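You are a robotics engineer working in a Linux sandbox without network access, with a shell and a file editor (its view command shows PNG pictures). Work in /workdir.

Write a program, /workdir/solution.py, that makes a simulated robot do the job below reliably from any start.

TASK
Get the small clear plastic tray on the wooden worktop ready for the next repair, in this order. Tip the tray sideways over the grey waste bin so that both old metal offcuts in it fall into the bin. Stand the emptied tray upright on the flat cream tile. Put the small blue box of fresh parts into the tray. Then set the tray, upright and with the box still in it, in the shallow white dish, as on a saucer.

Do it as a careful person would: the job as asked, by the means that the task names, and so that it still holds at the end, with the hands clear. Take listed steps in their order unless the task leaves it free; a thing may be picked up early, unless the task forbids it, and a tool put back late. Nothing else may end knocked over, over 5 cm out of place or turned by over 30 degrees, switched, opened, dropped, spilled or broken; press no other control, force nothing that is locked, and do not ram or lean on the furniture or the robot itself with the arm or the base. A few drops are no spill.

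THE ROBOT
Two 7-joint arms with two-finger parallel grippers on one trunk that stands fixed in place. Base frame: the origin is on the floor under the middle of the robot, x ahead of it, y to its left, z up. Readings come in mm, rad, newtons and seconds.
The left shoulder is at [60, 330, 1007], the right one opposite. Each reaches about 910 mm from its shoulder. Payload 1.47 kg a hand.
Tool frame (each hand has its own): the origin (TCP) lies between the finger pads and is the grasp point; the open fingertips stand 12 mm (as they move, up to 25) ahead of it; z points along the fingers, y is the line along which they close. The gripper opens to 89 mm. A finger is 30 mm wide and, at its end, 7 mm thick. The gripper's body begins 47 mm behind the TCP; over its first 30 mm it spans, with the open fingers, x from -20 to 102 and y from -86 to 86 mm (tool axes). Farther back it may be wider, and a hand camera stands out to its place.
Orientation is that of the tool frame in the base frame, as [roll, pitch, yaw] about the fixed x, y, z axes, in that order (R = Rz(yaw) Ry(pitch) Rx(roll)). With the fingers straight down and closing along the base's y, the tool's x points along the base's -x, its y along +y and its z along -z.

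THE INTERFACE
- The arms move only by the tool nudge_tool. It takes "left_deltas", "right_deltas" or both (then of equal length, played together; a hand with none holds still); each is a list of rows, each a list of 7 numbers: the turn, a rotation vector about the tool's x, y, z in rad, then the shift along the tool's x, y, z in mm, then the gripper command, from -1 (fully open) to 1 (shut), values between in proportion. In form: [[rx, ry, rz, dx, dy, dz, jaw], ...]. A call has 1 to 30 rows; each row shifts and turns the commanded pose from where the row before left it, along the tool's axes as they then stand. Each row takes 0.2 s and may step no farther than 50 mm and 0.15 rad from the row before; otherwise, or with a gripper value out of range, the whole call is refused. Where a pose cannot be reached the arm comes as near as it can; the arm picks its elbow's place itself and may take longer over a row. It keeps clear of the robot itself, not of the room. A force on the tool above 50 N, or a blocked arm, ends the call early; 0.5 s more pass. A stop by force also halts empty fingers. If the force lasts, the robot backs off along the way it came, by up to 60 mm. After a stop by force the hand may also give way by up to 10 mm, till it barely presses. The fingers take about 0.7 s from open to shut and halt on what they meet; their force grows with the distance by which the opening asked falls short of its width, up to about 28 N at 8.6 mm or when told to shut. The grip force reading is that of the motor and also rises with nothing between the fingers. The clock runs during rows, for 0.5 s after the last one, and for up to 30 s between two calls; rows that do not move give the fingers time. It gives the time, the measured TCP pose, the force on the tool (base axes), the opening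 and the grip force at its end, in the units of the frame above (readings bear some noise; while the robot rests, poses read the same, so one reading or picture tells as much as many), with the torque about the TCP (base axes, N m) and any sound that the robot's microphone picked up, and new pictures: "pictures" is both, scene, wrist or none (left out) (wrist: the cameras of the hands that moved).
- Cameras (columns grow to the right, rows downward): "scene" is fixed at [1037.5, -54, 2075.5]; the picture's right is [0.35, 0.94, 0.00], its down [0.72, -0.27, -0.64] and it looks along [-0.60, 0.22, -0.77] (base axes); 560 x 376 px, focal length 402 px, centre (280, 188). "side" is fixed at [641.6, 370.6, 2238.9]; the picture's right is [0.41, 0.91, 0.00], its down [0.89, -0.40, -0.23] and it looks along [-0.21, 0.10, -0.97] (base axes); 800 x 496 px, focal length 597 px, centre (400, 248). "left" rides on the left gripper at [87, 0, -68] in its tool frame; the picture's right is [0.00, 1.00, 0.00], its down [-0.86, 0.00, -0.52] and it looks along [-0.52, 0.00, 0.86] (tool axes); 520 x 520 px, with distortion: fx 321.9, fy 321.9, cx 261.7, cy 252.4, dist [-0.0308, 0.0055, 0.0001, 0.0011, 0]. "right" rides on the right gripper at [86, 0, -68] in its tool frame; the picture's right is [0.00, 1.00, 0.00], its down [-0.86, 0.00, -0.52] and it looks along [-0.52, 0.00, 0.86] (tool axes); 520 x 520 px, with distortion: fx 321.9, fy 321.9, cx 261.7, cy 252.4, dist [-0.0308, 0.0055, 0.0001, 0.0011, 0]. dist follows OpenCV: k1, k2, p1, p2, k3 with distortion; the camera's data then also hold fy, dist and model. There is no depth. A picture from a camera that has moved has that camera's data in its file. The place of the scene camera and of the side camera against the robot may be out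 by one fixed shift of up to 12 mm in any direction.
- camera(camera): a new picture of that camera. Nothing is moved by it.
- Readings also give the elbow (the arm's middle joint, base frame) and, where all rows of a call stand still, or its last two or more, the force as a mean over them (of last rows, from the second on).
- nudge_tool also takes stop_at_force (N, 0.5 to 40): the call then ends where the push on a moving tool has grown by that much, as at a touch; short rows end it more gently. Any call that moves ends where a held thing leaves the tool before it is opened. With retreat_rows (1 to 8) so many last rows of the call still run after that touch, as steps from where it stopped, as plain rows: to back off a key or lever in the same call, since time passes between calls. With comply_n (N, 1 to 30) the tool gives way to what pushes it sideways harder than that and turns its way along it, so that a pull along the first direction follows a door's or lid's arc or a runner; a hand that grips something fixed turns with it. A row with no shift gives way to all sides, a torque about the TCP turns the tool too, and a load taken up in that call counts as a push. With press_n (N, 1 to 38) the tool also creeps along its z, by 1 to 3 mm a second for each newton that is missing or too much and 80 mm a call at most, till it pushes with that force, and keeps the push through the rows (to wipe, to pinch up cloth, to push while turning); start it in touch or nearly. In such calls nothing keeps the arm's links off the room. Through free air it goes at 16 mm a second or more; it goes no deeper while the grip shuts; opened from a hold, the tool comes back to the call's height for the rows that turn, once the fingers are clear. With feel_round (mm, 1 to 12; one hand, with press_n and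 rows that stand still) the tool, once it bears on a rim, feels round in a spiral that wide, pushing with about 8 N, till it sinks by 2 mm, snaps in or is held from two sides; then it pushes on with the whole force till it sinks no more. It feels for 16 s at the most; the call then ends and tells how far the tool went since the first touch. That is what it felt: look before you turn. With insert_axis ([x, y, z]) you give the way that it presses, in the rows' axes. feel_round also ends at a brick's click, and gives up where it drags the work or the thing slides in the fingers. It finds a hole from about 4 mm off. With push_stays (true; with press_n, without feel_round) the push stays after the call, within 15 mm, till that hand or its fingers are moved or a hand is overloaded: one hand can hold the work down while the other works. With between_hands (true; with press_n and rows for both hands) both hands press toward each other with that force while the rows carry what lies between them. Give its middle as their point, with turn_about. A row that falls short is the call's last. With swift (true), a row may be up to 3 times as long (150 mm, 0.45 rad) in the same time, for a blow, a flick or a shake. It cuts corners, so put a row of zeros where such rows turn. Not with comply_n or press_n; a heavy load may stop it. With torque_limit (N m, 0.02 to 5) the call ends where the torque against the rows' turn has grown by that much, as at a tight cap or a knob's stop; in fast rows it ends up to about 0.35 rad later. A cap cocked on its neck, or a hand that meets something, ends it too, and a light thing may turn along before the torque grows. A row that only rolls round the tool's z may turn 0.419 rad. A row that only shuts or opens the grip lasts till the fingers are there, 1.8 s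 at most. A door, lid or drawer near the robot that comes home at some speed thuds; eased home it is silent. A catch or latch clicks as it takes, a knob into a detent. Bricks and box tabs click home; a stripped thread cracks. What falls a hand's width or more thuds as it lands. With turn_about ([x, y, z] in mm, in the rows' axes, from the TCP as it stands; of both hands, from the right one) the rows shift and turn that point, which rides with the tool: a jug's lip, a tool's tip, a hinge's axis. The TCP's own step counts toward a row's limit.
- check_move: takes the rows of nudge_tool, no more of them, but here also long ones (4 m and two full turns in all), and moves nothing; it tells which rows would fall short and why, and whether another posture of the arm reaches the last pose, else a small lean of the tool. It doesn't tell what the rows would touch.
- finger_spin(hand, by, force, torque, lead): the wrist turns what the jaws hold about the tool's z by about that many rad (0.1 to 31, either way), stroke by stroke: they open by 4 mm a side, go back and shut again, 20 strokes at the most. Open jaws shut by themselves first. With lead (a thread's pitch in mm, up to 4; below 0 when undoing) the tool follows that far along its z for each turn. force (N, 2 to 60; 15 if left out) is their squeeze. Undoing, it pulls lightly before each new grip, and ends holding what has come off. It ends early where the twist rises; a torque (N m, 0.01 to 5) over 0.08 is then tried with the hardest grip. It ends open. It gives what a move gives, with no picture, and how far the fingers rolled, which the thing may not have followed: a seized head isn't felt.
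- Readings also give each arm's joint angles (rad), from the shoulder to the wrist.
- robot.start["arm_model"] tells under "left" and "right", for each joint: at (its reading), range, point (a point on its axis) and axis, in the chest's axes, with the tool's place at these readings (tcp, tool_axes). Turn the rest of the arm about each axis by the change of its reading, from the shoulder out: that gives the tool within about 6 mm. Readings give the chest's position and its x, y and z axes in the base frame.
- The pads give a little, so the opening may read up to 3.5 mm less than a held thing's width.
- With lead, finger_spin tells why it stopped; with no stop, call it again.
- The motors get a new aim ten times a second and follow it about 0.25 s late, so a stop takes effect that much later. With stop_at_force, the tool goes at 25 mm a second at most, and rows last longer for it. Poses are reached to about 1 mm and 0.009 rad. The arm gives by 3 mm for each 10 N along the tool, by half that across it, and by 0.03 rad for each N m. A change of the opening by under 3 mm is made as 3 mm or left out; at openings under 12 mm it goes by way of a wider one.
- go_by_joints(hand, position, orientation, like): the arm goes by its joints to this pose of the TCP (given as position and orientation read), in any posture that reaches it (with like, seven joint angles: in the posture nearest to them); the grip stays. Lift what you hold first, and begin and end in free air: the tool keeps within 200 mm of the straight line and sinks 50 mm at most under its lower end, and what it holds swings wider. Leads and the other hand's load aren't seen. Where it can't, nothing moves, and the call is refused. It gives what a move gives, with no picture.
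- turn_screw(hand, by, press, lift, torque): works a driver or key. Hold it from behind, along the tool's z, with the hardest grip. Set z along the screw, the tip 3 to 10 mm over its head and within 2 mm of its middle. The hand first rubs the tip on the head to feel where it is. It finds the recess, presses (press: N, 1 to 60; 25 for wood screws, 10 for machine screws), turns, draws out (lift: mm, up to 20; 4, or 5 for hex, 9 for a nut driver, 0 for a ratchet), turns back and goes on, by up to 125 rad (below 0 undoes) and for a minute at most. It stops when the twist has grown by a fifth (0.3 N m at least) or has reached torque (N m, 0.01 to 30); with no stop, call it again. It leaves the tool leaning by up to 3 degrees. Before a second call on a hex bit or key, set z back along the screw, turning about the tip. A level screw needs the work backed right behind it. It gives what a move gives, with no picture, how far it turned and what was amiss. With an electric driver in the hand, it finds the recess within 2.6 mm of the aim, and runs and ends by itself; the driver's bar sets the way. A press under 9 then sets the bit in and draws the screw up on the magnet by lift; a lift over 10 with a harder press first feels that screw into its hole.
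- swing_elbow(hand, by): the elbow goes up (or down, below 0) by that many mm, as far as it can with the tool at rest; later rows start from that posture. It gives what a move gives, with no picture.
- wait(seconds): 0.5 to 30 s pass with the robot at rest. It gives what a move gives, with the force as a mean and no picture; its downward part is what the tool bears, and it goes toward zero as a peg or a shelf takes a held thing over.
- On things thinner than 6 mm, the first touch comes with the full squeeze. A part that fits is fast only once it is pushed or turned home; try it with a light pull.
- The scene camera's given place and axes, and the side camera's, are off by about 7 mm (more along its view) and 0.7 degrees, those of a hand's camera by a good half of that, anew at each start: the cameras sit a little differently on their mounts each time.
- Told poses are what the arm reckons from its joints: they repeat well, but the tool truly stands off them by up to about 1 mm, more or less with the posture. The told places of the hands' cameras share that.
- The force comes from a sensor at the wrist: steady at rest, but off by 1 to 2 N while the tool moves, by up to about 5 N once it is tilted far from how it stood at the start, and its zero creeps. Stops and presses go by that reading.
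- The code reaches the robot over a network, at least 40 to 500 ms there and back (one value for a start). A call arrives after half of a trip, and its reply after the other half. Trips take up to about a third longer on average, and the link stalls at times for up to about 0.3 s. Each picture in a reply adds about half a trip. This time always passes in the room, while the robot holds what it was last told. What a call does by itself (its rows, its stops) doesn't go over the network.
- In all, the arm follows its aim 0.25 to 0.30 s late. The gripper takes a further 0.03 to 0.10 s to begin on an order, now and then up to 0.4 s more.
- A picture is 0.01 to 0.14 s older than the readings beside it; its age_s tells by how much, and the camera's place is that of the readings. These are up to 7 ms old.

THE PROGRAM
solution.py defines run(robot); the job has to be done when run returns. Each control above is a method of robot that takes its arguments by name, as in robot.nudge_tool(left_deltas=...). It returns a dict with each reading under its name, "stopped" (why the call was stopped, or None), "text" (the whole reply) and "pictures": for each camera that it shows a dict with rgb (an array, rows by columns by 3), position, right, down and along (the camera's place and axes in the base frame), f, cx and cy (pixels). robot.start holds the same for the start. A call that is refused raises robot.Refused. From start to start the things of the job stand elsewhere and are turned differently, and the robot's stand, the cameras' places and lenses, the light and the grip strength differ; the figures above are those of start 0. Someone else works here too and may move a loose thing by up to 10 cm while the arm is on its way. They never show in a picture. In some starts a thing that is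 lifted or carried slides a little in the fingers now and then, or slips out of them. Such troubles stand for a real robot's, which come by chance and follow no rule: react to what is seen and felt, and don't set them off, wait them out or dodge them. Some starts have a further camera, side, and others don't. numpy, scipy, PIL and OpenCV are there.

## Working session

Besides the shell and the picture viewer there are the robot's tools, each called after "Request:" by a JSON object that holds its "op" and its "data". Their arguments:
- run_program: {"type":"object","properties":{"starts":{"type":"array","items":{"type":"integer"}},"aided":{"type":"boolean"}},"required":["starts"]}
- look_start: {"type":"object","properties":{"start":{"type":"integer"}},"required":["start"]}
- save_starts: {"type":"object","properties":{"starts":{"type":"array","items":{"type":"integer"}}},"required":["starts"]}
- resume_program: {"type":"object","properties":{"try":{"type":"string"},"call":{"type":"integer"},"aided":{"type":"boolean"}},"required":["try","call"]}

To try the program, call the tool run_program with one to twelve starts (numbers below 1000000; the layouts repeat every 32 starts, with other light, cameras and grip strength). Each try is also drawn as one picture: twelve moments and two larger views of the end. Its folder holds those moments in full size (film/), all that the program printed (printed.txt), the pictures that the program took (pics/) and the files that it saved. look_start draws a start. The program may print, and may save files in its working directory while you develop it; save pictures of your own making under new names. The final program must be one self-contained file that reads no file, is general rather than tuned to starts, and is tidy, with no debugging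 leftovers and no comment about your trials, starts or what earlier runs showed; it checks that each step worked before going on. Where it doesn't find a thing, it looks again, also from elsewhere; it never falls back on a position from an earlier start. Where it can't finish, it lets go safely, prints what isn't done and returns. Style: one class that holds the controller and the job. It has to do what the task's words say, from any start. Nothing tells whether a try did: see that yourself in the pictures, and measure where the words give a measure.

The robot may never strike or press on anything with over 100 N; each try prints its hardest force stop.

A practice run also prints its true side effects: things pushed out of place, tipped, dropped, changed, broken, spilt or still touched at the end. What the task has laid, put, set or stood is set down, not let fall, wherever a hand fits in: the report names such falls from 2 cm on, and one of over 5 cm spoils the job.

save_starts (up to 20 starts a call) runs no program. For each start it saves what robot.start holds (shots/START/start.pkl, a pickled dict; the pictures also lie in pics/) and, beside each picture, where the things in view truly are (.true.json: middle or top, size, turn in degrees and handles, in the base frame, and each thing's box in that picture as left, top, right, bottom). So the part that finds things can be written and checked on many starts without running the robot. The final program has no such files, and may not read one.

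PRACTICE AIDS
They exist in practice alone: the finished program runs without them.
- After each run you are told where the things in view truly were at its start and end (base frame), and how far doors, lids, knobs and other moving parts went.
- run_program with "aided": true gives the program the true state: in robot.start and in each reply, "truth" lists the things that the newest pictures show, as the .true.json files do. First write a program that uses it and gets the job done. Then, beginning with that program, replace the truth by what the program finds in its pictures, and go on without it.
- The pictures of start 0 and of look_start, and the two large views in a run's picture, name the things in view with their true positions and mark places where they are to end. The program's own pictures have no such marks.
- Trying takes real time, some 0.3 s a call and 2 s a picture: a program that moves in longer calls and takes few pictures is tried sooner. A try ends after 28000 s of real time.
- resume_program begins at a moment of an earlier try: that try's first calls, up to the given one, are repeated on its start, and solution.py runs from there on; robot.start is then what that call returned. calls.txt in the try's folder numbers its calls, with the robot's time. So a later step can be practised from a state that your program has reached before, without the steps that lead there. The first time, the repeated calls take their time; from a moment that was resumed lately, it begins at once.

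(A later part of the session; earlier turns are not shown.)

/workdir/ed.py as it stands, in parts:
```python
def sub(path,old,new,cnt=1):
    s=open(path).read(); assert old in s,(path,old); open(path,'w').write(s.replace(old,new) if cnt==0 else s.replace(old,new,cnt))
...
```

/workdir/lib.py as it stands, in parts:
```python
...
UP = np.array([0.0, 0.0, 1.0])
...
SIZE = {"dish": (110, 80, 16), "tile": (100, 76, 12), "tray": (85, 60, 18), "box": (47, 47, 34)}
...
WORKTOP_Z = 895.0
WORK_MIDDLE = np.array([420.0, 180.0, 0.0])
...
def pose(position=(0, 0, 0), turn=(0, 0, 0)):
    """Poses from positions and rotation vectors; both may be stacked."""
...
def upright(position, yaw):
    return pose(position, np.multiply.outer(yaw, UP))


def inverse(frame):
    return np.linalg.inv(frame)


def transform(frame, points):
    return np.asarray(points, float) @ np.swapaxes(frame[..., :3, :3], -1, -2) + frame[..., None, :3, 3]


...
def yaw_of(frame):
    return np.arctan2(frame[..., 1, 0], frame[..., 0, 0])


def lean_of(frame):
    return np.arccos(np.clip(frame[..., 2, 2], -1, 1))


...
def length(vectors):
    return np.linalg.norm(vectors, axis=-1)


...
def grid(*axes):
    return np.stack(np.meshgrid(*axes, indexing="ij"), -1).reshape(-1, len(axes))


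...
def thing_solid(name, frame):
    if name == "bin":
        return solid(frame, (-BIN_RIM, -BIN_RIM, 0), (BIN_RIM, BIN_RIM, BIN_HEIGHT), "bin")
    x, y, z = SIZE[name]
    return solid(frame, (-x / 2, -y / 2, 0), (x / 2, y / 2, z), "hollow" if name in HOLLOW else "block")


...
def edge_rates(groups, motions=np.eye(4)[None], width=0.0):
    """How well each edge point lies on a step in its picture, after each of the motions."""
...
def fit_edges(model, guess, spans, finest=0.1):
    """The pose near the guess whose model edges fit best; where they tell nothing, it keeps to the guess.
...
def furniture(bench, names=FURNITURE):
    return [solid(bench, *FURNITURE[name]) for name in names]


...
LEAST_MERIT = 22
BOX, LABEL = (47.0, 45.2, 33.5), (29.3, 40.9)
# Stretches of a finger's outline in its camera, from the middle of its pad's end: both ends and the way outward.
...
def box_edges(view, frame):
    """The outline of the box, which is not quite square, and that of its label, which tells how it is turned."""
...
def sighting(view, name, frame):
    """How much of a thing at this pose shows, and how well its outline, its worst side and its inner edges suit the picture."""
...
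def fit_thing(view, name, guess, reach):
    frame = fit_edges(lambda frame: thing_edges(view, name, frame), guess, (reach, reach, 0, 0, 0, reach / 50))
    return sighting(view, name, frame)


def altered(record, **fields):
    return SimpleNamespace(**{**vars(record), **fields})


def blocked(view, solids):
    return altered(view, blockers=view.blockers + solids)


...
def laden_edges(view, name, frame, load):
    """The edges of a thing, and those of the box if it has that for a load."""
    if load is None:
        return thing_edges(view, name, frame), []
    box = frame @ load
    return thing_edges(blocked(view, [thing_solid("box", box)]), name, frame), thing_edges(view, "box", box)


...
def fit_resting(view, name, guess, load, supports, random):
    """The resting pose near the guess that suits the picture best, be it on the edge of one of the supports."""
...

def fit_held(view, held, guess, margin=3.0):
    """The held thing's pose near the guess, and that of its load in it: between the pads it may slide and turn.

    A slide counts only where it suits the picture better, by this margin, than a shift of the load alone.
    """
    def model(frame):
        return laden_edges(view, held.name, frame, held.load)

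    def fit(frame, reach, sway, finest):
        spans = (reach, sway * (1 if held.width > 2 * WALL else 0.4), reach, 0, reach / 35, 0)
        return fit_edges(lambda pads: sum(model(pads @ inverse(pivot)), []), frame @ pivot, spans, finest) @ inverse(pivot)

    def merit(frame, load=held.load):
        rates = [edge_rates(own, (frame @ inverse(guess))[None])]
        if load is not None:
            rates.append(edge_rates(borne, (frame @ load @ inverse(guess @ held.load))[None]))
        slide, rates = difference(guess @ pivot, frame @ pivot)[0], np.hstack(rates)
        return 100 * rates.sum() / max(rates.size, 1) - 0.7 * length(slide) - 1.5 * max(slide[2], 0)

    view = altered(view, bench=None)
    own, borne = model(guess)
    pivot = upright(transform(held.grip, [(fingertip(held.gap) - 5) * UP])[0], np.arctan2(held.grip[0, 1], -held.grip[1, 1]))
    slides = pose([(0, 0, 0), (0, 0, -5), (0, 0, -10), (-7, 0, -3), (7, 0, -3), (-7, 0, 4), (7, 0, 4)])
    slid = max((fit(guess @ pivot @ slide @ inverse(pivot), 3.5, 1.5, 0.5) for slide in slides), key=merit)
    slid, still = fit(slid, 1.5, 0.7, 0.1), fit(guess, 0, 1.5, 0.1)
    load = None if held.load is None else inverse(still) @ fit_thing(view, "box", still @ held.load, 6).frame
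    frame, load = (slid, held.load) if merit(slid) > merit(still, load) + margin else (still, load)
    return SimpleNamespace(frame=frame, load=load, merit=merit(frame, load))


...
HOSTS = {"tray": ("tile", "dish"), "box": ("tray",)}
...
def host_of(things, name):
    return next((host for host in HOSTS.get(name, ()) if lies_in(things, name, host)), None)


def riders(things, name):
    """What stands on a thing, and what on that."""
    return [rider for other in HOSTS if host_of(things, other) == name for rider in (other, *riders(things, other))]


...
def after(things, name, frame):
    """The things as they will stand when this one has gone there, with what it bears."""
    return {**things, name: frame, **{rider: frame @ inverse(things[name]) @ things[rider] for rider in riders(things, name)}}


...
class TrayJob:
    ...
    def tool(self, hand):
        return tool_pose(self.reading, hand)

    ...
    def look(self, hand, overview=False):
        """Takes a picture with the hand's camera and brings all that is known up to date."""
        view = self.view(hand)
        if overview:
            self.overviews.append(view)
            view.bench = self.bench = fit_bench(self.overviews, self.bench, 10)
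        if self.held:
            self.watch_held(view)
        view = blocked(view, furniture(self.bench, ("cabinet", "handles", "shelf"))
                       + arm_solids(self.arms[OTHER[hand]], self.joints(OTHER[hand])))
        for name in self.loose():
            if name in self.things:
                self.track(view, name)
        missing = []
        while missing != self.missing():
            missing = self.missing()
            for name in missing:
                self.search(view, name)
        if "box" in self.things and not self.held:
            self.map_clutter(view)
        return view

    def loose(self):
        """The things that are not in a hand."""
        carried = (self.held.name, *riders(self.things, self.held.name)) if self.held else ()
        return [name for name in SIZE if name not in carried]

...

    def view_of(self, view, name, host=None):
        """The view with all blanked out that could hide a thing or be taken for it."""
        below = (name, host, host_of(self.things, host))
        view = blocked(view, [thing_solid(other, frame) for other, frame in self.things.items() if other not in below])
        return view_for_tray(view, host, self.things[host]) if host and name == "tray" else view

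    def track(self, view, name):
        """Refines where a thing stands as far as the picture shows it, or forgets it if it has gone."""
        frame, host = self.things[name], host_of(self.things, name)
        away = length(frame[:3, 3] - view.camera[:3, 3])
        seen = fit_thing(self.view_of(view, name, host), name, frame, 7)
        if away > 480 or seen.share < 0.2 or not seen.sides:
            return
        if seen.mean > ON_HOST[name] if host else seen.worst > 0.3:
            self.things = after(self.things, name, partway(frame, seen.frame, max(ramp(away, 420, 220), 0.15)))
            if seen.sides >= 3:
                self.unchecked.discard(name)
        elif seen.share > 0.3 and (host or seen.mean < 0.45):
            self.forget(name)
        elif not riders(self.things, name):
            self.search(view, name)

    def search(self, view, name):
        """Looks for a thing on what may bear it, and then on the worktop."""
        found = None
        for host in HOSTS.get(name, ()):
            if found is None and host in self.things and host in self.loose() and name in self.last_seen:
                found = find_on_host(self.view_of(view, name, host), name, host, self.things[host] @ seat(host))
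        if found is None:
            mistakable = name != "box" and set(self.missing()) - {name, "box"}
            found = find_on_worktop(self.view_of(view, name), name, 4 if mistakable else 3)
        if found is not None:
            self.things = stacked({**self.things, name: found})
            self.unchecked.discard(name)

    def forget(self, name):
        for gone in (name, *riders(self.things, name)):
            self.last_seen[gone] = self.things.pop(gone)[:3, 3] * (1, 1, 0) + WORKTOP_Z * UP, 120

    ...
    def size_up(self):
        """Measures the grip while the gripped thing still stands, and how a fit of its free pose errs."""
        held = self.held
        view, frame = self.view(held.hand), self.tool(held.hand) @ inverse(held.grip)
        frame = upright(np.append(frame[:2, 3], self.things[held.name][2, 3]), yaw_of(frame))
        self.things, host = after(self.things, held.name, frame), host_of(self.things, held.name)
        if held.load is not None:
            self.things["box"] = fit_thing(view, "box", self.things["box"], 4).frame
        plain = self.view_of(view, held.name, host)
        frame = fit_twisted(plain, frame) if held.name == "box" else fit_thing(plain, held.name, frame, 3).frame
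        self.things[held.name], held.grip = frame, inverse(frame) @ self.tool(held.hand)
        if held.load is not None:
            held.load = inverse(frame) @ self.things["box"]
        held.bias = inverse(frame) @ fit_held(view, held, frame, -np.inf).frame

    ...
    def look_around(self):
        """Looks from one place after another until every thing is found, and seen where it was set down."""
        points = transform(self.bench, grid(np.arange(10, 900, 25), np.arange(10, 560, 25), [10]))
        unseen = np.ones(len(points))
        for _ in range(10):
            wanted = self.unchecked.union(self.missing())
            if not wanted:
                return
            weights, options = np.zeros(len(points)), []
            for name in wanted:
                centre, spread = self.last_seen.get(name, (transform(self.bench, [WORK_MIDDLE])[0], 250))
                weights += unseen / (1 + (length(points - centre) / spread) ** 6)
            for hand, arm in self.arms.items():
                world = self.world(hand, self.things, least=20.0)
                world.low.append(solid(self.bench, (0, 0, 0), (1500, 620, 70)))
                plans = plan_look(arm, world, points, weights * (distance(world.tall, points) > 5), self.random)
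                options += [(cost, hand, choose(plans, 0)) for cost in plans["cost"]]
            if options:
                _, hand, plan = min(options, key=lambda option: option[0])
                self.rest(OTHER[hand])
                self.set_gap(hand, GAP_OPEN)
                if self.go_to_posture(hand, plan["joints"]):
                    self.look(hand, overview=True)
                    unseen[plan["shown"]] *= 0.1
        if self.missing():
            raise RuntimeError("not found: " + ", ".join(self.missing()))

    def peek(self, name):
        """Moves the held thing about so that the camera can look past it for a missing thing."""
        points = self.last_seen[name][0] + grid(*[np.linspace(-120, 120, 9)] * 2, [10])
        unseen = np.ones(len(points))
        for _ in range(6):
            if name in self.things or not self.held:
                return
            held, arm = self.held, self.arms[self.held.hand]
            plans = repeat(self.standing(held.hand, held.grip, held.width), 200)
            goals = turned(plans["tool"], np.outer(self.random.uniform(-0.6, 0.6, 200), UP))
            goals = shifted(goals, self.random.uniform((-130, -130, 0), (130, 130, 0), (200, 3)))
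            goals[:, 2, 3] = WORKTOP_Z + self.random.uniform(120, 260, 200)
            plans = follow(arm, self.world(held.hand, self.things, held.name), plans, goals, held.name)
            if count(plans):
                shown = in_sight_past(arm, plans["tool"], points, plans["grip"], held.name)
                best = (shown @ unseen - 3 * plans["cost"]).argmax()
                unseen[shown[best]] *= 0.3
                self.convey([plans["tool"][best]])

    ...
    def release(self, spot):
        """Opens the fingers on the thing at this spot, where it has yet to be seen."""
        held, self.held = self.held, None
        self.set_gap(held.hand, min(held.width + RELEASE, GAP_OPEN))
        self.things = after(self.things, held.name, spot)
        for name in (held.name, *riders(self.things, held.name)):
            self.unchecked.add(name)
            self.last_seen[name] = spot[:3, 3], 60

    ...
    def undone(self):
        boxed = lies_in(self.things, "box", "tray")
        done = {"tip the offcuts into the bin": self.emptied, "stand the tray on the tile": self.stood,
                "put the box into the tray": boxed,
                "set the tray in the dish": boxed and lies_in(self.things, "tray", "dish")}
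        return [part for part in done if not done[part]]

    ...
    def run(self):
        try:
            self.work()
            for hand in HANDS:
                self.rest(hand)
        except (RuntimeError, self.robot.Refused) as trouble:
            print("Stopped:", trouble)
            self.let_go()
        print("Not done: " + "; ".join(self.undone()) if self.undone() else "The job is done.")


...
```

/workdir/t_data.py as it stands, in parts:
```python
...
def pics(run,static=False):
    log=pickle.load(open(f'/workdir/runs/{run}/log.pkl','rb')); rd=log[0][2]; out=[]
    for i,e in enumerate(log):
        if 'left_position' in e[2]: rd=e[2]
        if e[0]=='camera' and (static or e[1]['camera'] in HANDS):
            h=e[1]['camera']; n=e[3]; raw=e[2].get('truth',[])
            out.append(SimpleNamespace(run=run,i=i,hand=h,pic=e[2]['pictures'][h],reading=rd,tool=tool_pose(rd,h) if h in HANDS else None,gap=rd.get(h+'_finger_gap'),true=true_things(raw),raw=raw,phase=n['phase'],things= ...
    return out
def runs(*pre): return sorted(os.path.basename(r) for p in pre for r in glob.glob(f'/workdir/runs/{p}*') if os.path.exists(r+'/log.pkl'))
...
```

```bash
cd /workdir; export OMP_NUM_THREADS=1 OPENBLAS_NUM_THREADS=1; python - <<'E'
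from ed import *
F='src/32_find.py'
sub(F,'''def fit_held(view, held, guess, margin=3.0):''','''def shows_aslant(view, frame):
    """Whether the box near this pose suits the picture better tilted than level."""
    def merit(tilt):
        guess = level.frame @ middle @ pose(5 * any(tilt) * UP, tilt) @ inverse(middle)
        return edge_rates(box_edges(view, fit_thing(view, "box", guess, 6).frame), width=1.0).mean()

    level, middle = fit_thing(view, "box", upright(frame[:3, 3], yaw_of(frame)), 12), pose(25 * UP)
    tilts = ((0.25, 0, 0), (-0.25, 0, 0), (0, 0.25, 0), (0, -0.25, 0))
    return level.sides >= 3 and max(map(merit, tilts)) > max(merit((0, 0, 0)) + 0.05, 0.55)


def find_aslant(view, name, known, random):
    """The pose of a thing that has come down near where it was known to be, on the edge of another, or None."""
    load = inverse(known[name]) @ known["box"] if "box" in riders(known, name) else None
    supports = {other: known[other] for other in SIZE if other in known and other not in (name, "box")}
    view = blocked(altered(view, bench=None), [thing_solid(*support) for support in supports.items()])
    frame = fit_resting(view, name, known[name], load, supports, random)
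    if lean_of(frame) < ASLANT:
        return None
    frame = fit_edges(lambda frame: sum(laden_edges(view, name, frame, load), []), frame, (3, 3, 0, 0, 0, 0.06))
    if name == "box" or load is not None:
        return frame if shows_aslant(view, frame if load is None else frame @ load) else None
    seen = sighting(view, name, frame)
    return frame if seen.sides == 4 and seen.worst > 0.2 and seen.mean > 0.5 else None


def fit_held(view, held, guess, margin=3.0):''')
sub(F,'''BOX, LABEL =''','''# A thing that leans by more than this rests on the edge of another.
ASLANT = 0.1
BOX, LABEL =''')
sub('src/40_steps.py','''def riders(things, name):''','''def bearer_of(things, name):
    """What a thing stands in or on, or else the nearest of its hosts if it lies aslant."""
    hosts = [host for host in HOSTS.get(name, ()) if host in things and lean_of(things[name]) > ASLANT]
    return host_of(things, name) or min(hosts, key=lambda host: length((things[host] - things[name])[:3, 3]), default=None)


def riders(things, name):''')
L='src/55_look.py'
sub(L,'''        for name in self.loose():
            if name in self.things:
                self.track(view, name)
        missing = []
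        while missing != self.missing():
            missing = self.missing()
            for name in missing:
                self.search(view, name)
        if "box" in self.things and not self.held:
''','''        box_moved = "box" in self.unchecked or "box" in self.missing() and "box" in self.last_seen
        for name in self.loose():
            if name in self.things:
                self.track(view, name)
        self.search_missing(view)
        if box_moved and self.taken_for_level(view):
            self.forget(host_of(self.things, "box") or "box")
            self.search_missing(view)
            if self.taken_for_level(view):
                self.unchecked.add("box")
        if "box" in self.things and not self.held:
''')
sub(L,'''    def view_of(self, view, name, host=None):''','''    def taken_for_level(self, view):
        """Whether the box is thought to stand level, while the picture shows that it or the tray does not."""
        box = self.things.get("box")
        return box is not None and "box" in self.loose() and lean_of(box) < ASLANT and shows_aslant(view, box)

    def view_of(self, view, name, host=None):''')
sub(L,'frame, host = self.things[name], host_of(self.things, name)','frame, host = self.things[name], bearer_of(self.things, name)')
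sub(L,'''    def search(self, view, name):
        """Looks for a thing on what may bear it, and then on the worktop."""
        found = None
        for host''','''    def search_missing(self, view):
        missing = []
        while missing != self.missing():
            missing = self.missing()
            for name in missing:
                self.search(view, name)

    def search(self, view, name):
        """Looks for a thing on the edge of another, then on what may bear it, and then on the worktop."""
        found = None
        if name in HOSTS and name in self.last_seen and not self.held:
            known = {other: frame for other, (frame, _) in self.last_seen.items()}
            found = find_aslant(view, name, {**known, **self.things}, self.random)
        for host''')
sub(L,'''self.things.pop(gone)[:3, 3] * (1, 1, 0) + WORKTOP_Z * UP, 120''','''self.things.pop(gone), 120''')
sub(L,'''                centre, spread = self.last_seen.get(name, (transform(self.bench, [WORK_MIDDLE])[0], 250))
                weights += unseen / (1 + (length(points - centre) / spread) ** 6)
''','''                frame, spread = self.last_seen.get(name, (self.bench @ pose(WORK_MIDDLE), 250))
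                weights += unseen / (1 + (length(points[:, :2] - frame[:2, 3]) / spread) ** 6)
''')
sub(L,'''self.last_seen[name][0] + grid(*[np.linspace(-120, 120, 9)] * 2, [10])''','''self.last_seen[name][0][:3, 3] * (1, 1, 0) + grid(*[np.linspace(-120, 120, 9)] * 2, [WORKTOP_Z + 10])''')
sub(L,'''        view, frame = self.view(held.hand), self.tool(held.hand) @ inverse(held.grip)
        frame = upright(np.append(frame[:2, 3], self.things[held.name][2, 3]), yaw_of(frame))
        self.things, host = after(self.things, held.name, frame), host_of(self.things, held.name)
''','''        view, pushed = self.view(held.hand), inverse(held.origin) @ self.tool(held.hand) @ inverse(held.grip)
        frame = held.origin @ upright(pushed[:3, 3] * (1, 1, 0), yaw_of(pushed))
        self.things, host = after(self.things, held.name, frame), bearer_of(self.things, held.name)
''')
R='src/60_run.py'
sub(R,'self.last_seen[name] = spot[:3, 3], 60','self.last_seen[name] = self.things[name], 60')
sub(R,'''        print("Not done: " + "; ".join(self.undone()) if self.undone() else "The job is done.")
''','''        if self.undone():
            print("Not done:", "; ".join(self.undone()))
        elif self.unchecked:
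            print("All is set down, but not seen to stand right:", ", ".join(sorted(self.unchecked)))
        else:
            print("The job is done.")
''')
E
sh build.sh; cat lib.py dev/base.py dev/real.py dev/sab.py > solution.py; cat > t_aslant.py <<'E'
from t_look import *
from multiprocessing import Pool
def one(r):
    rows=[]; rel=None; former={}; k=0; lastheld=None; rnd=np.random.default_rng(0)
    for p in pics(r):
        if p.held: lastheld=p.held; k=0; rel=None; former.update(p.things); continue
        if lastheld is None or lastheld.name=='dish' or k>=(4 if r[:3] in('023','024') else 2): continue
        n=lastheld.name
        if rel is None:
            if n not in p.things: continue
            former.update(p.things); rel=dict(former)
        k+=1
        if n not in p.true: continue
        v=view_of(p); v.bench=p.bench; v=blocked(v,furniture(p.bench,('cabinet','handles','shelf')))
        F=find_aslant(v,n,rel,rnd); a=n=='box' or 'box' in riders(rel,n); a=a and shows_aslant(v,rel['box'])
        rows.append((p.true[n].tilt>5,F is not None or a,f"{r[:3]}_{r[9:]}:{p.i} {n} {a} "+('-' if F is None else f"{((F@pose((0,0,SIZE[n][2]/2)))[:3,3]-p.true[n].centre).round()}")))
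    return rows
if __name__=='__main__':
    R=sum(Pool(2).map(one,runs(*sys.argv[1:])),[])
    print(*[r[2] for r in R if r[0]],sep='; '); N=[r for r in R if not r[0]]; print('seated',len(N),'called perched',[r[2] for r in N if r[1]])
E
python t_aslant.py 023 024 022 021 018
```

```text
018_32:176 tray False -; 018_32:179 tray False -; 023_48:61 tray False [0. 1. 1.]; 023_48:67 tray False [-1. -1.  1.]; 023_48:71 tray False -; 023_48:75 tray False [-3.  0.  1.]; 023_58:33 tray False [ 1. -1.  1.]; 023_58:38 tray False [ 1. -1.  1.]; 023_58:41 tray False [ 1. -1.  1.]; 023_58:45 tray False [ 1. -1.  1.]; 023_59:33 tray False [-0. -2.  1.]; 023_59:36 tray False [ 2. -4.  0.]; 023_59:39 tray False [ 1. -3. -0.]; 023_59:43 tray False [-0. -3.  0.]; 023_61:56 tray False [ 0.  1. -0.]; 023_61:61 tray False [ 0.  1. -0.]; 023_61:65 tray False [ 2.  2. -0.]; 023_61:69 tray False [0. 4. 0.]; 024_57:95 tray True [8. 3. 0.]; 024_59:87 tray True -; 024_59:90 tray True [ 2. -1. -0.]; 024_59:95 tray True [ 1. -3. -0.]; 024_59:98 tray True [ 1. -2. -0.]; 024_60:65 box True -; 024_60:68 box True -; 024_60:70 box False -; 024_61:89 tray True -; 024_61:93 tray True -; 024_67:67 box True [-5.  2. -0.]; 024_67:72 box True -; 024_67:77 box True -; 024_67:79 box False -
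seated 234 called perched ['018_38:100 box False [3. 1. 7.]', '018_45:73 box False [ 4. -1.  6.]', '024_67:119 tray True -']
```

```bash
cd /workdir; ls; wc -l src/*.py src_c8a/*.py; cat src/32_find.py
```

```text
bench_est.pkl
build.sh
cam_true.pkl
d.sh
dev
devbase.py
dump.py
ed.py
empty.pkl
exp1.py
exp2.py
exp3.py
fing_D.npy
kin.py
lib.py
mont.py
moved.pkl
moved_old.pkl
pics
rows.pkl
rows2.pkl
rows3.pkl
rows4.pkl
runs
shots
solution.py
src
src_c8a
start0
t_aslant.py
t_bench.py
t_bin.py
t_binerr.py
t_blue.py
t_boxcal.py
t_calls.py
t_carry.py
t_common.py
t_data.py
t_dbg.py
t_dbg2.py
t_dbg3.py
t_empty.py
t_empty2.py
t_fing.py
t_fit.py
t_held.py
t_held2.py
t_held3.py
t_hold.py
t_host.py
t_lab.py
t_lean.py
t_look.py
t_m.py
t_moved.py
t_moved2.py
t_off.py
t_off2.py
t_perch.py
t_plan.py
t_prof.py
t_pv.py
t_replay.py
t_robust.py
t_rot.py
t_search.py
t_slides.py
t_tile.py
t_tint.py
view
vis.py
   179 src/10_head.py
   517 src/20_arm.py
   211 src/30_see.py
   324 src/32_find.py
    85 src/40_steps.py
   232 src/50_job.py
   195 src/55_look.py
   209 src/60_run.py
   179 src_c8a/10_head.py
   517 src_c8a/20_arm.py
   211 src_c8a/30_see.py
   262 src_c8a/32_find.py
    79 src_c8a/40_steps.py
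   232 src_c8a/50_job.py
   178 src_c8a/55_look.py
   204 src_c8a/60_run.py
  3814 total


SPACING = 3.0
# Tints under this one are blue.
BLUE = -0.85
WORK_CELLS = np.arange(0, 900, CELL), np.arange(0, 600, CELL)
# How well its outline suits a picture at the least, where a thing stands on its host.
ON_HOST = {"tray": 0.2, "box": 0.45}
# A held thing whose edges suit the picture less than this, out of 100, has swung round in the fingers.
LEAST_MERIT = 22
# A thing that leans by more than this rests on the edge of another.
ASLANT = 0.1
BOX, LABEL = (47.0, 45.2, 33.5), (29.3, 40.9)
# Stretches of a finger's outline in its camera, from the middle of its pad's end: both ends and the way outward.
FINGER_EDGES = np.array([((-15.2, 0, -4), (-14.8, 0, -34), (-1, 0, 0)), ((-11, 0, -0.3), (11, 0, -0.3), (0, 0, 1)),
                         ((14.6, 1.5, -0.6), (14.6, 5, -0.6), (0, 0, 1)), ((14.6, 7.5, -3), (14.6, 7.5, -14), (0, 1, 0)),
                         ((14.6, 8.5, -19), (14.6, 8.5, -36), (0, 1, 0))])


def camera_shift(view, tool, gap):
    """How far the hand's camera sits from its told place, in tool axes, judged by the open fingers."""
    lines = np.concatenate([FINGER_EDGES, FINGER_EDGES * (1, -1, 1)])
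    first, last, outward = np.moveaxis(np.repeat(lines, 8, 0), 1, 0)
    points = first + np.resize(np.linspace(0, 1, 8), len(first))[:, None] * (last - first)
    points += np.outer(np.repeat((1, -1), len(first) // 2), (0, gap / 2, 0)) + fingertip(gap) * UP
    normals = across(points, last - first, outward, (inverse(tool) @ view.camera)[:3, 3]) @ tool[:3, :3].T
    found = fit_edges(lambda frame: [edges(view, transform(frame, points), normals, TO_BRIGHTER)], tool, (14, 14, 14, 0, 0, 0), 0.05)
    return -(inverse(tool) @ found)[:3, 3]


def rim(size, frame, eye, inset=0.0):
    """Points round a thing's top, so far in from its outside, and outward directions across that line."""
    x, y, z = size
    points, outward = [], []
    for out, reach, run in (((1, 0, 0), x / 2, y / 2), ((-1, 0, 0), x / 2, y / 2), ((0, 1, 0), y / 2, x / 2), ((0, -1, 0), y / 2, x / 2)):
        along = np.arange(CORNER - run, run - CORNER, SPACING)
        points.append(np.multiply(out, reach - inset) + np.outer(along, np.cross(UP, out)) + z * UP)
        outward.append(np.tile(out, (len(along), 1)))
    points, outward = transform(frame, np.concatenate(points)), np.concatenate(outward) @ frame[:3, :3].T
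    return points, across(points, np.cross(frame[:3, 2], outward), outward, eye)


def box_edges(view, frame):
    """The outline of the box, which is not quite square, and that of its label, which tells how it is turned."""
    eye, (x, y, z) = view.camera[:3, 3], BOX
    ends = grid((-9, 9), (-17.5, 17.5), [z])
    lengthwise, crosswise = sample(view, transform(frame, [ends, ends[:, [1, 0, 2]]]))[..., 0]
    frame = frame @ upright((0, 0, 0), np.pi / 2 * (np.nansum(crosswise - lengthwise) > 0))
    body = solid(frame, (-x / 2, -y / 2, 0), (x / 2, y / 2, z))
    return [edges(view, *outline(body, eye, SPACING), TO_WARMER), edges(view, *rim((*LABEL, z), frame, eye), TO_COOLER)]


def thing_edges(view, name, frame):
    """The edges of a thing: those that tell whether it is there, and for a hollow one the inside of its rim.

    Pale things show their outline against the worktop's wood, and elsewhere only their lit rims.
    """
    if name == "box":
        return box_edges(view, frame)
    eye, size = view.camera[:3, 3], SIZE[name]
    points, normals = rim(size, frame, eye, 0.7 * view.tray_only)
    face = np.maximum(-size[2] * normals[:, 2], 0)
    if view.tray_only:
        return [edges(view, points, normals, OFF_RIM, band=face)]
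    inner = [edges(view, *rim(size, frame, eye, WALL), ONTO_RIM)] if name in HOLLOW else []
    if view.bench is None or abs(frame[2, 3] - WORKTOP_Z) > 1:
        return [edges(view, points, normals, OFF_RIM), *inner]
    rays = points + (face[:, None] + 3) * normals - eye
    behind = eye + rays * ((WORKTOP_Z - eye[2]) / np.minimum(rays[:, 2:], -1))
    on_wood = (transform(inverse(view.bench), behind)[:, :2].min(1) > 5) & ~hidden(view.blockers, eye, behind)
    return [edges(view, points[on_wood], normals[on_wood], OFF_PALE, band=face[on_wood]), *inner]


def sighting(view, name, frame):
    """How much of a thing at this pose shows, and how well its outline, its worst side and its inner edges suit the picture."""
    (outer, *others), (x, y, _) = thing_edges(view, name, frame), SIZE[name]
    rates, inner = edge_rates([outer], width=1.0)[0], edge_rates(others, width=1.0)[0]
    if len(rates):
        blue = (sample(view, (outer.points - 2 * outer.normals)[None])[0, :, 0] < BLUE).mean()
        rates = rates * (ramp(blue, 0.1, 0.3) if name == "box" else ramp(blue, 0.5, 0.25))
    local = transform(inverse(frame), outer.points)[:, :2] / (x, y)
    sides = np.argmax(np.hstack([local, -local]), 1)
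    means = [rates[sides == side].mean() for side in range(4) if (sides == side).sum() >= 5]
    return SimpleNamespace(name=name, frame=frame, sides=len(means), share=len(rates) * SPACING / (2 * (x + y)),
                           mean=rates.mean() if means else 0.0, worst=min(means, default=0.0),
                           inner=inner.sum() / max(len(inner), 1))


def fit_thing(view, name, guess, reach):
    frame = fit_edges(lambda frame: thing_edges(view, name, frame), guess, (reach, reach, 0, 0, 0, reach / 50))
    return sighting(view, name, frame)


def altered(record, **fields):
    return SimpleNamespace(**{**vars(record), **fields})


def blocked(view, solids):
    return altered(view, blockers=view.blockers + solids)


def blanked(view, mask):
    return altered(view, maps=np.where(mask[..., None], np.nan, view.maps).astype(np.float32))


def filled(mask):
    """The mask with each of its patches filled out to a convex one."""
    mask = mask.astype(np.uint8)
    for contour in cv2.findContours(mask, cv2.RETR_EXTERNAL, cv2.CHAIN_APPROX_SIMPLE)[0]:
        cv2.fillConvexPoly(mask, cv2.convexHull(contour), 1)
    return mask


def tints_shown(view, points):
    tints = sample(view, points[None])[0, :, 0]
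    return tints[np.isfinite(tints) & ~hidden(view.blockers, view.camera[:3, 3], points)]


def view_for_tray(view, host, frame):
    """The view without the box and the host's edges, lest they be taken for the tray's.

    Where the tile shows warmer than what stands on it, all so warm gets one colour. Else the edges are blanked out.
    """
    view, eye = blanked(view, cv2.dilate(filled(view.maps[..., 0] < BLUE), np.ones((3, 3)))), view.camera[:3, 3]
    if host == "tile":
        top = transform(frame, grid(np.arange(-42, 43, 2), np.arange(-30, 31, 2), [20]))
        middle, margin = (tints_shown(view, points) for points in (top, rim(SIZE[host], frame, eye, 3.5)[0]))
        if min(len(middle), len(margin)) > 15 and np.percentile(margin, 70) > np.percentile(middle, 30) + 0.065:
            maps = np.clip(view.maps - np.percentile(middle, 30), 0, 0.1) * (2.2, 0)
            return altered(view, maps=maps.astype(np.float32), tray_only=True)
    lines = [outline(thing_solid(host, frame), eye, 1)[0]]
    lines += [rim(SIZE[host], frame, eye, inset)[0] for inset in (0, WALL) if host in HOLLOW]
    mask, radius = np.zeros(view.maps.shape[:2], np.uint8), round(2 * view.focal[0] / length(frame[:3, 3] - eye))
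    for pixel in project(view, np.concatenate(lines)).round().astype(int).tolist():
        cv2.circle(mask, pixel, radius, 1, -1)
    return blanked(view, mask)


def search_thing(view, name):
    """The likeliest poses of a thing on the worktop, roughly: where a patch of its colour and size lies on wood."""
    x, y, z = SIZE[name]
    (xs, ys), span = WORK_CELLS, np.arange(-84, 85, CELL)
    tint, light = np.stack([plan_view(view, view.bench, xs, ys, height, view.blockers) for height in (0.1 * z, z)], 1)
    blue = ramp(tint, -0.95, -1.3)
    pale = ramp(tint, -0.25, -0.45) * ramp(light, -0.6, -0.2) * (1 - blue)
    own, other = np.mean((blue, pale) if name == "box" else (pale, blue), 1)
    yaws, scores = np.arange(0, np.pi, np.pi / 18), []
    for yaw in yaws:
        local = grid(span, span, [0]) @ upright((0, 0, 0), yaw)[:3, :3]
        beyond = (np.abs(local[:, :2]) - (x / 2, y / 2)).max(1).reshape(len(span), -1)
        core, ring = ramp(beyond, 2, -2) * (beyond > -20), ramp(np.abs(beyond - 9), 7, 4)
        scores.append(correlate(2 * own + 1.4 * other - 1, core / core.sum()) - correlate(own + other / 2, ring / ring.sum()))
    best, poses = np.max(scores, 0), []
    for _ in range(4):
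        i, j = np.unravel_index(best.argmax(), best.shape)
        if best[i, j] > 0.15:
            poses.append(view.bench @ upright((xs[i], ys[j], 0), yaws[np.argmax(np.array(scores)[:, i, j])]))
        best[length(grid(xs - xs[i], ys - ys[j])).reshape(best.shape) < 0.6 * x] = 0
    return poses


def find_on_worktop(view, name, sides=4):
    """The pose of a thing that shows so many sides and suits the picture better than another would, or None."""
    def merit(seen):
        return (seen.mean + seen.worst) / 2 * (seen.sides >= sides) - 0.1 * (4 - seen.sides)

    guesses = search_thing(view, name)
    if name == "box":
        guesses = [guess @ upright((0, 0, 0), yaw) for guess in guesses for yaw in (0, -0.5, 0.5)]
    for seen in sorted((fit_thing(view, name, guess, 11 if name == "box" else 7) for guess in guesses), key=merit, reverse=True):
        rivals = [other for other in SIZE if "box" not in (name, other) and other != name]
        if merit(seen) > (0.75 if name == "box" else 0.58) and all(
                fit_thing(view, other, seen.frame, 7).mean < seen.mean for other in rivals):
            return seen.frame
    return None


def find_on_host(view, name, host, seat_frame):
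    """The pose of a thing that stands on its host, or within its walls, or None."""
    corners = grid((-0.5, 0.5), (-0.5, 0.5), [0]) * np.subtract(SIZE[name], WALL)
    room_for_it = np.divide(SIZE[host][:2], 2) - WALL if host in HOLLOW else np.inf
    shifts, guesses = grid(np.arange(-50, 51, 2.5), np.arange(-37.5, 38, 2.5), [0]), []
    for yaw in np.arange(0, np.pi / (1 + (name == "box")), np.pi / 36):
        turn = upright((0, 0, 0), yaw)
        fitting = shifts[(np.abs(shifts[:, None] + transform(turn, corners))[..., :2] < room_for_it).all((1, 2))]
        if len(fitting):
            motions = seat_frame @ pose(fitting) @ inverse(seat_frame)
            scores = edge_rates(thing_edges(view, name, seat_frame @ turn), motions, 1.2).sum(1)
            guesses.append((scores.max(), motions[scores.argmax()] @ seat_frame @ turn))
    seen = max((fit_thing(view, name, frame, 3) for _, frame in sorted(guesses, key=lambda guess: -guess[0])[:3]),
               key=lambda seen: seen.mean + seen.inner)
    shown = seen.sides >= 3 and seen.share > 0.33
    return seen.frame if shown and seen.worst > 0.2 and seen.mean + min(seen.inner, 0.1) > 0.62 else None


def laden_edges(view, name, frame, load):
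    """The edges of a thing, and those of the box if it has that for a load."""
    if load is None:
        return thing_edges(view, name, frame), []
    box = frame @ load
    return thing_edges(blocked(view, [thing_solid("box", box)]), name, frame), thing_edges(view, "box", box)


def resting(name, places, supports):
    """The poses in which a thing comes to rest when it is let down at these places, (x, y, yaw) each."""
    x, y, _ = SIZE[name]
    level = upright(places * (1, 1, 0), places[:, 2])
    feet = rim((x - 2, y - 2, 0), np.eye(4), UP)[0]
    ground = np.full((len(places), len(feet)), WORKTOP_Z, np.float32)
    for support, frame in supports.items():
        *size, height = SIZE[support]
        beyond = (np.abs(transform(inverse(frame) @ level, feet)[..., :2]) - np.divide(size, 2)).max(-1)
        top = frame[2, 3] + np.where((beyond < -WALL) & (support in HOLLOW), FLOOR, height)
        np.maximum(ground, top * (beyond < 0), out=ground)
    slopes = grid(*[np.linspace(-0.35, 0.35, 15)] * 2, [0])
    lifts = np.array([(ground - rise).max(1) for rise in (slopes @ feet.T).astype(np.float32)])
    best = (lifts + length(slopes)[:, None]).argmin(0)
    return level @ pose(np.outer(lifts.min(0), UP), np.cross(slopes[best], UP))


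def fit_resting(view, name, guess, load, supports, random):
    """The resting pose near the guess that suits the picture best, be it on the edge of one of the supports."""
    best, frame = np.array([(*guess[:2, 3], yaw_of(guess))]), None
    for spread, number in ((22, 8000), (5, 1500), (2.5, 600), (1, 300)):
        places = random.choice(best, number) + random.normal(0, spread, (number, 3)) * (1, 1, 0.012)
        frames = resting(name, np.vstack([best[:1], places]), supports)
        groups = sum(laden_edges(view, name, frames[0], load), [])
        order = np.argsort(-edge_rates(groups, frames[1:] @ inverse(frames[0]), min(spread / 2, 3)).sum(1))
        best, frame = places[order[:30]], frames[1 + order[0]]
    return frame


def shows_aslant(view, frame):
    """Whether the box near this pose suits the picture better tilted than level."""
    def merit(tilt):
        guess = level.frame @ middle @ pose(5 * any(tilt) * UP, tilt) @ inverse(middle)
        return edge_rates(box_edges(view, fit_thing(view, "box", guess, 6).frame), width=1.0).mean()

    level, middle = fit_thing(view, "box", upright(frame[:3, 3], yaw_of(frame)), 12), pose(25 * UP)
    tilts = ((0.25, 0, 0), (-0.25, 0, 0), (0, 0.25, 0), (0, -0.25, 0))
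    return level.sides >= 3 and max(map(merit, tilts)) > max(merit((0, 0, 0)) + 0.05, 0.55)


def find_aslant(view, name, known, random):
    """The pose of a thing that has come down near where it was known to be, on the edge of another, or None."""
    load = inverse(known[name]) @ known["box"] if "box" in riders(known, name) else None
    supports = {other: known[other] for other in SIZE if other in known and other not in (name, "box")}
    view = blocked(altered(view, bench=None), [thing_solid(*support) for support in supports.items()])
    frame = fit_resting(view, name, known[name], load, supports, random)
    if lean_of(frame) < ASLANT:
        return None
    frame = fit_edges(lambda frame: sum(laden_edges(view, name, frame, load), []), frame, (3, 3, 0, 0, 0, 0.06))
    if name == "box" or load is not None:
        return frame if shows_aslant(view, frame if load is None else frame @ load) else None
    seen = sighting(view, name, frame)
    return frame if seen.sides == 4 and seen.worst > 0.2 and seen.mean > 0.5 else None


def fit_held(view, held, guess, margin=3.0):
    """The held thing's pose near the guess, and that of its load in it: between the pads it may slide and turn.

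    A slide counts only where it suits the picture better, by this margin, than a shift of the load alone.
    """
    def model(frame):
        return laden_edges(view, held.name, frame, held.load)

    def fit(frame, reach, sway, finest):
        spans = (reach, sway * (1 if held.width > 2 * WALL else 0.4), reach, 0, reach / 35, 0)
        return fit_edges(lambda pads: sum(model(pads @ inverse(pivot)), []), frame @ pivot, spans, finest) @ inverse(pivot)

    def merit(frame, load=held.load):
        rates = [edge_rates(own, (frame @ inverse(guess))[None])]
        if load is not None:
            rates.append(edge_rates(borne, (frame @ load @ inverse(guess @ held.load))[None]))
        slide, rates = difference(guess @ pivot, frame @ pivot)[0], np.hstack(rates)
        return 100 * rates.sum() / max(rates.size, 1) - 0.7 * length(slide) - 1.5 * max(slide[2], 0)

    view = altered(view, bench=None)
    own, borne = model(guess)
    pivot = upright(transform(held.grip, [(fingertip(held.gap) - 5) * UP])[0], np.arctan2(held.grip[0, 1], -held.grip[1, 1]))
    slides = pose([(0, 0, 0), (0, 0, -5), (0, 0, -10), (-7, 0, -3), (7, 0, -3), (-7, 0, 4), (7, 0, 4)])
    slid = max((fit(guess @ pivot @ slide @ inverse(pivot), 3.5, 1.5, 0.5) for slide in slides), key=merit)
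    slid, still = fit(slid, 1.5, 0.7, 0.1), fit(guess, 0, 1.5, 0.1)
    load = None if held.load is None else inverse(still) @ fit_thing(view, "box", still @ held.load, 6).frame
    frame, load = (slid, held.load) if merit(slid) > merit(still, load) + margin else (still, load)
    return SimpleNamespace(frame=frame, load=load, merit=merit(frame, load))


def fit_twisted(view, guess):
    """The pose of the box, which shutting fingers may have turned and pushed a good way."""
    tries = [fit_thing(view, "box", guess @ upright((0, 0, 0), yaw), 14) for yaw in np.linspace(-0.6, 0.6, 7)]
    return max((fit_thing(view, "box", seen.frame, 3) for seen in tries), key=lambda seen: seen.mean + seen.inner).frame


def grip_depth(held):
    """How far below the held thing's top the pads reach."""
    return SIZE[held.name][2] - transform(held.grip, grid((-15, 15), [0], [fingertip(held.gap)]))[:, 2].min()


def shows_offcut(view, frame):
    """Whether the tray's floor shows a short and narrow patch that is warmer than its surroundings."""
    x, y, _ = SIZE["tray"]
    xs, ys = np.arange(-x / 2 - 8, x / 2 + 8, 0.5), np.arange(-y / 2 - 8, y / 2 + 8, 0.5)
    tint, _ = plan_view(view, frame, xs, ys, FLOOR + 1.5, view.blockers)
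    shown = np.outer(np.abs(xs) < x / 2 - WALL, np.abs(ys) < y / 2 - WALL) & np.isfinite(tint)
    tint = cv2.GaussianBlur(np.nan_to_num(tint, nan=np.median(tint[shown]) if shown.any() else 0), (0, 0), 1.5)
    backdrop = np.max([cv2.morphologyEx(tint, cv2.MORPH_OPEN, np.ones(shape)) for shape in ((15, 15), (55, 1), (1, 55))], 0)
    marked = shown & (tint > backdrop + 0.04)
    return bool((cv2.connectedComponentsWithStats(marked.astype(np.uint8))[2][1:, cv2.CC_STAT_AREA] > 60).any())


def clutter_votes(view):
    """For each cell of the worktop, 1 where the picture shows something dark or blue, and -1 where it shows wood."""
    tint, light = plan_view(view, view.bench, *WORK_CELLS, 0, view.blockers)
    shown = cv2.erode(np.isfinite(tint).astype(np.uint8), np.ones((5, 5))) > 0
    return shown * (1.0 * ((tint < -0.35) & ((light < -0.6) | (tint < -0.95))) - (tint > -0.25))


def clutter_solids(bench, taken):
    """The worktop's taken cells as one low solid, with specks left out and notches filled."""
    taken = filled(cv2.morphologyEx(taken.astype(np.uint8), cv2.MORPH_OPEN, np.ones((4, 4))))
    body = solid(bench, (0, 0, 0), (0, 0, CLUTTER_HEIGHT), "map")
    body.field = CELL * (cv2.distanceTransform(1 - taken, cv2.DIST_L2, 5) - cv2.distanceTransform(taken, cv2.DIST_L2, 5))
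    return [body] if taken.any() else []
```

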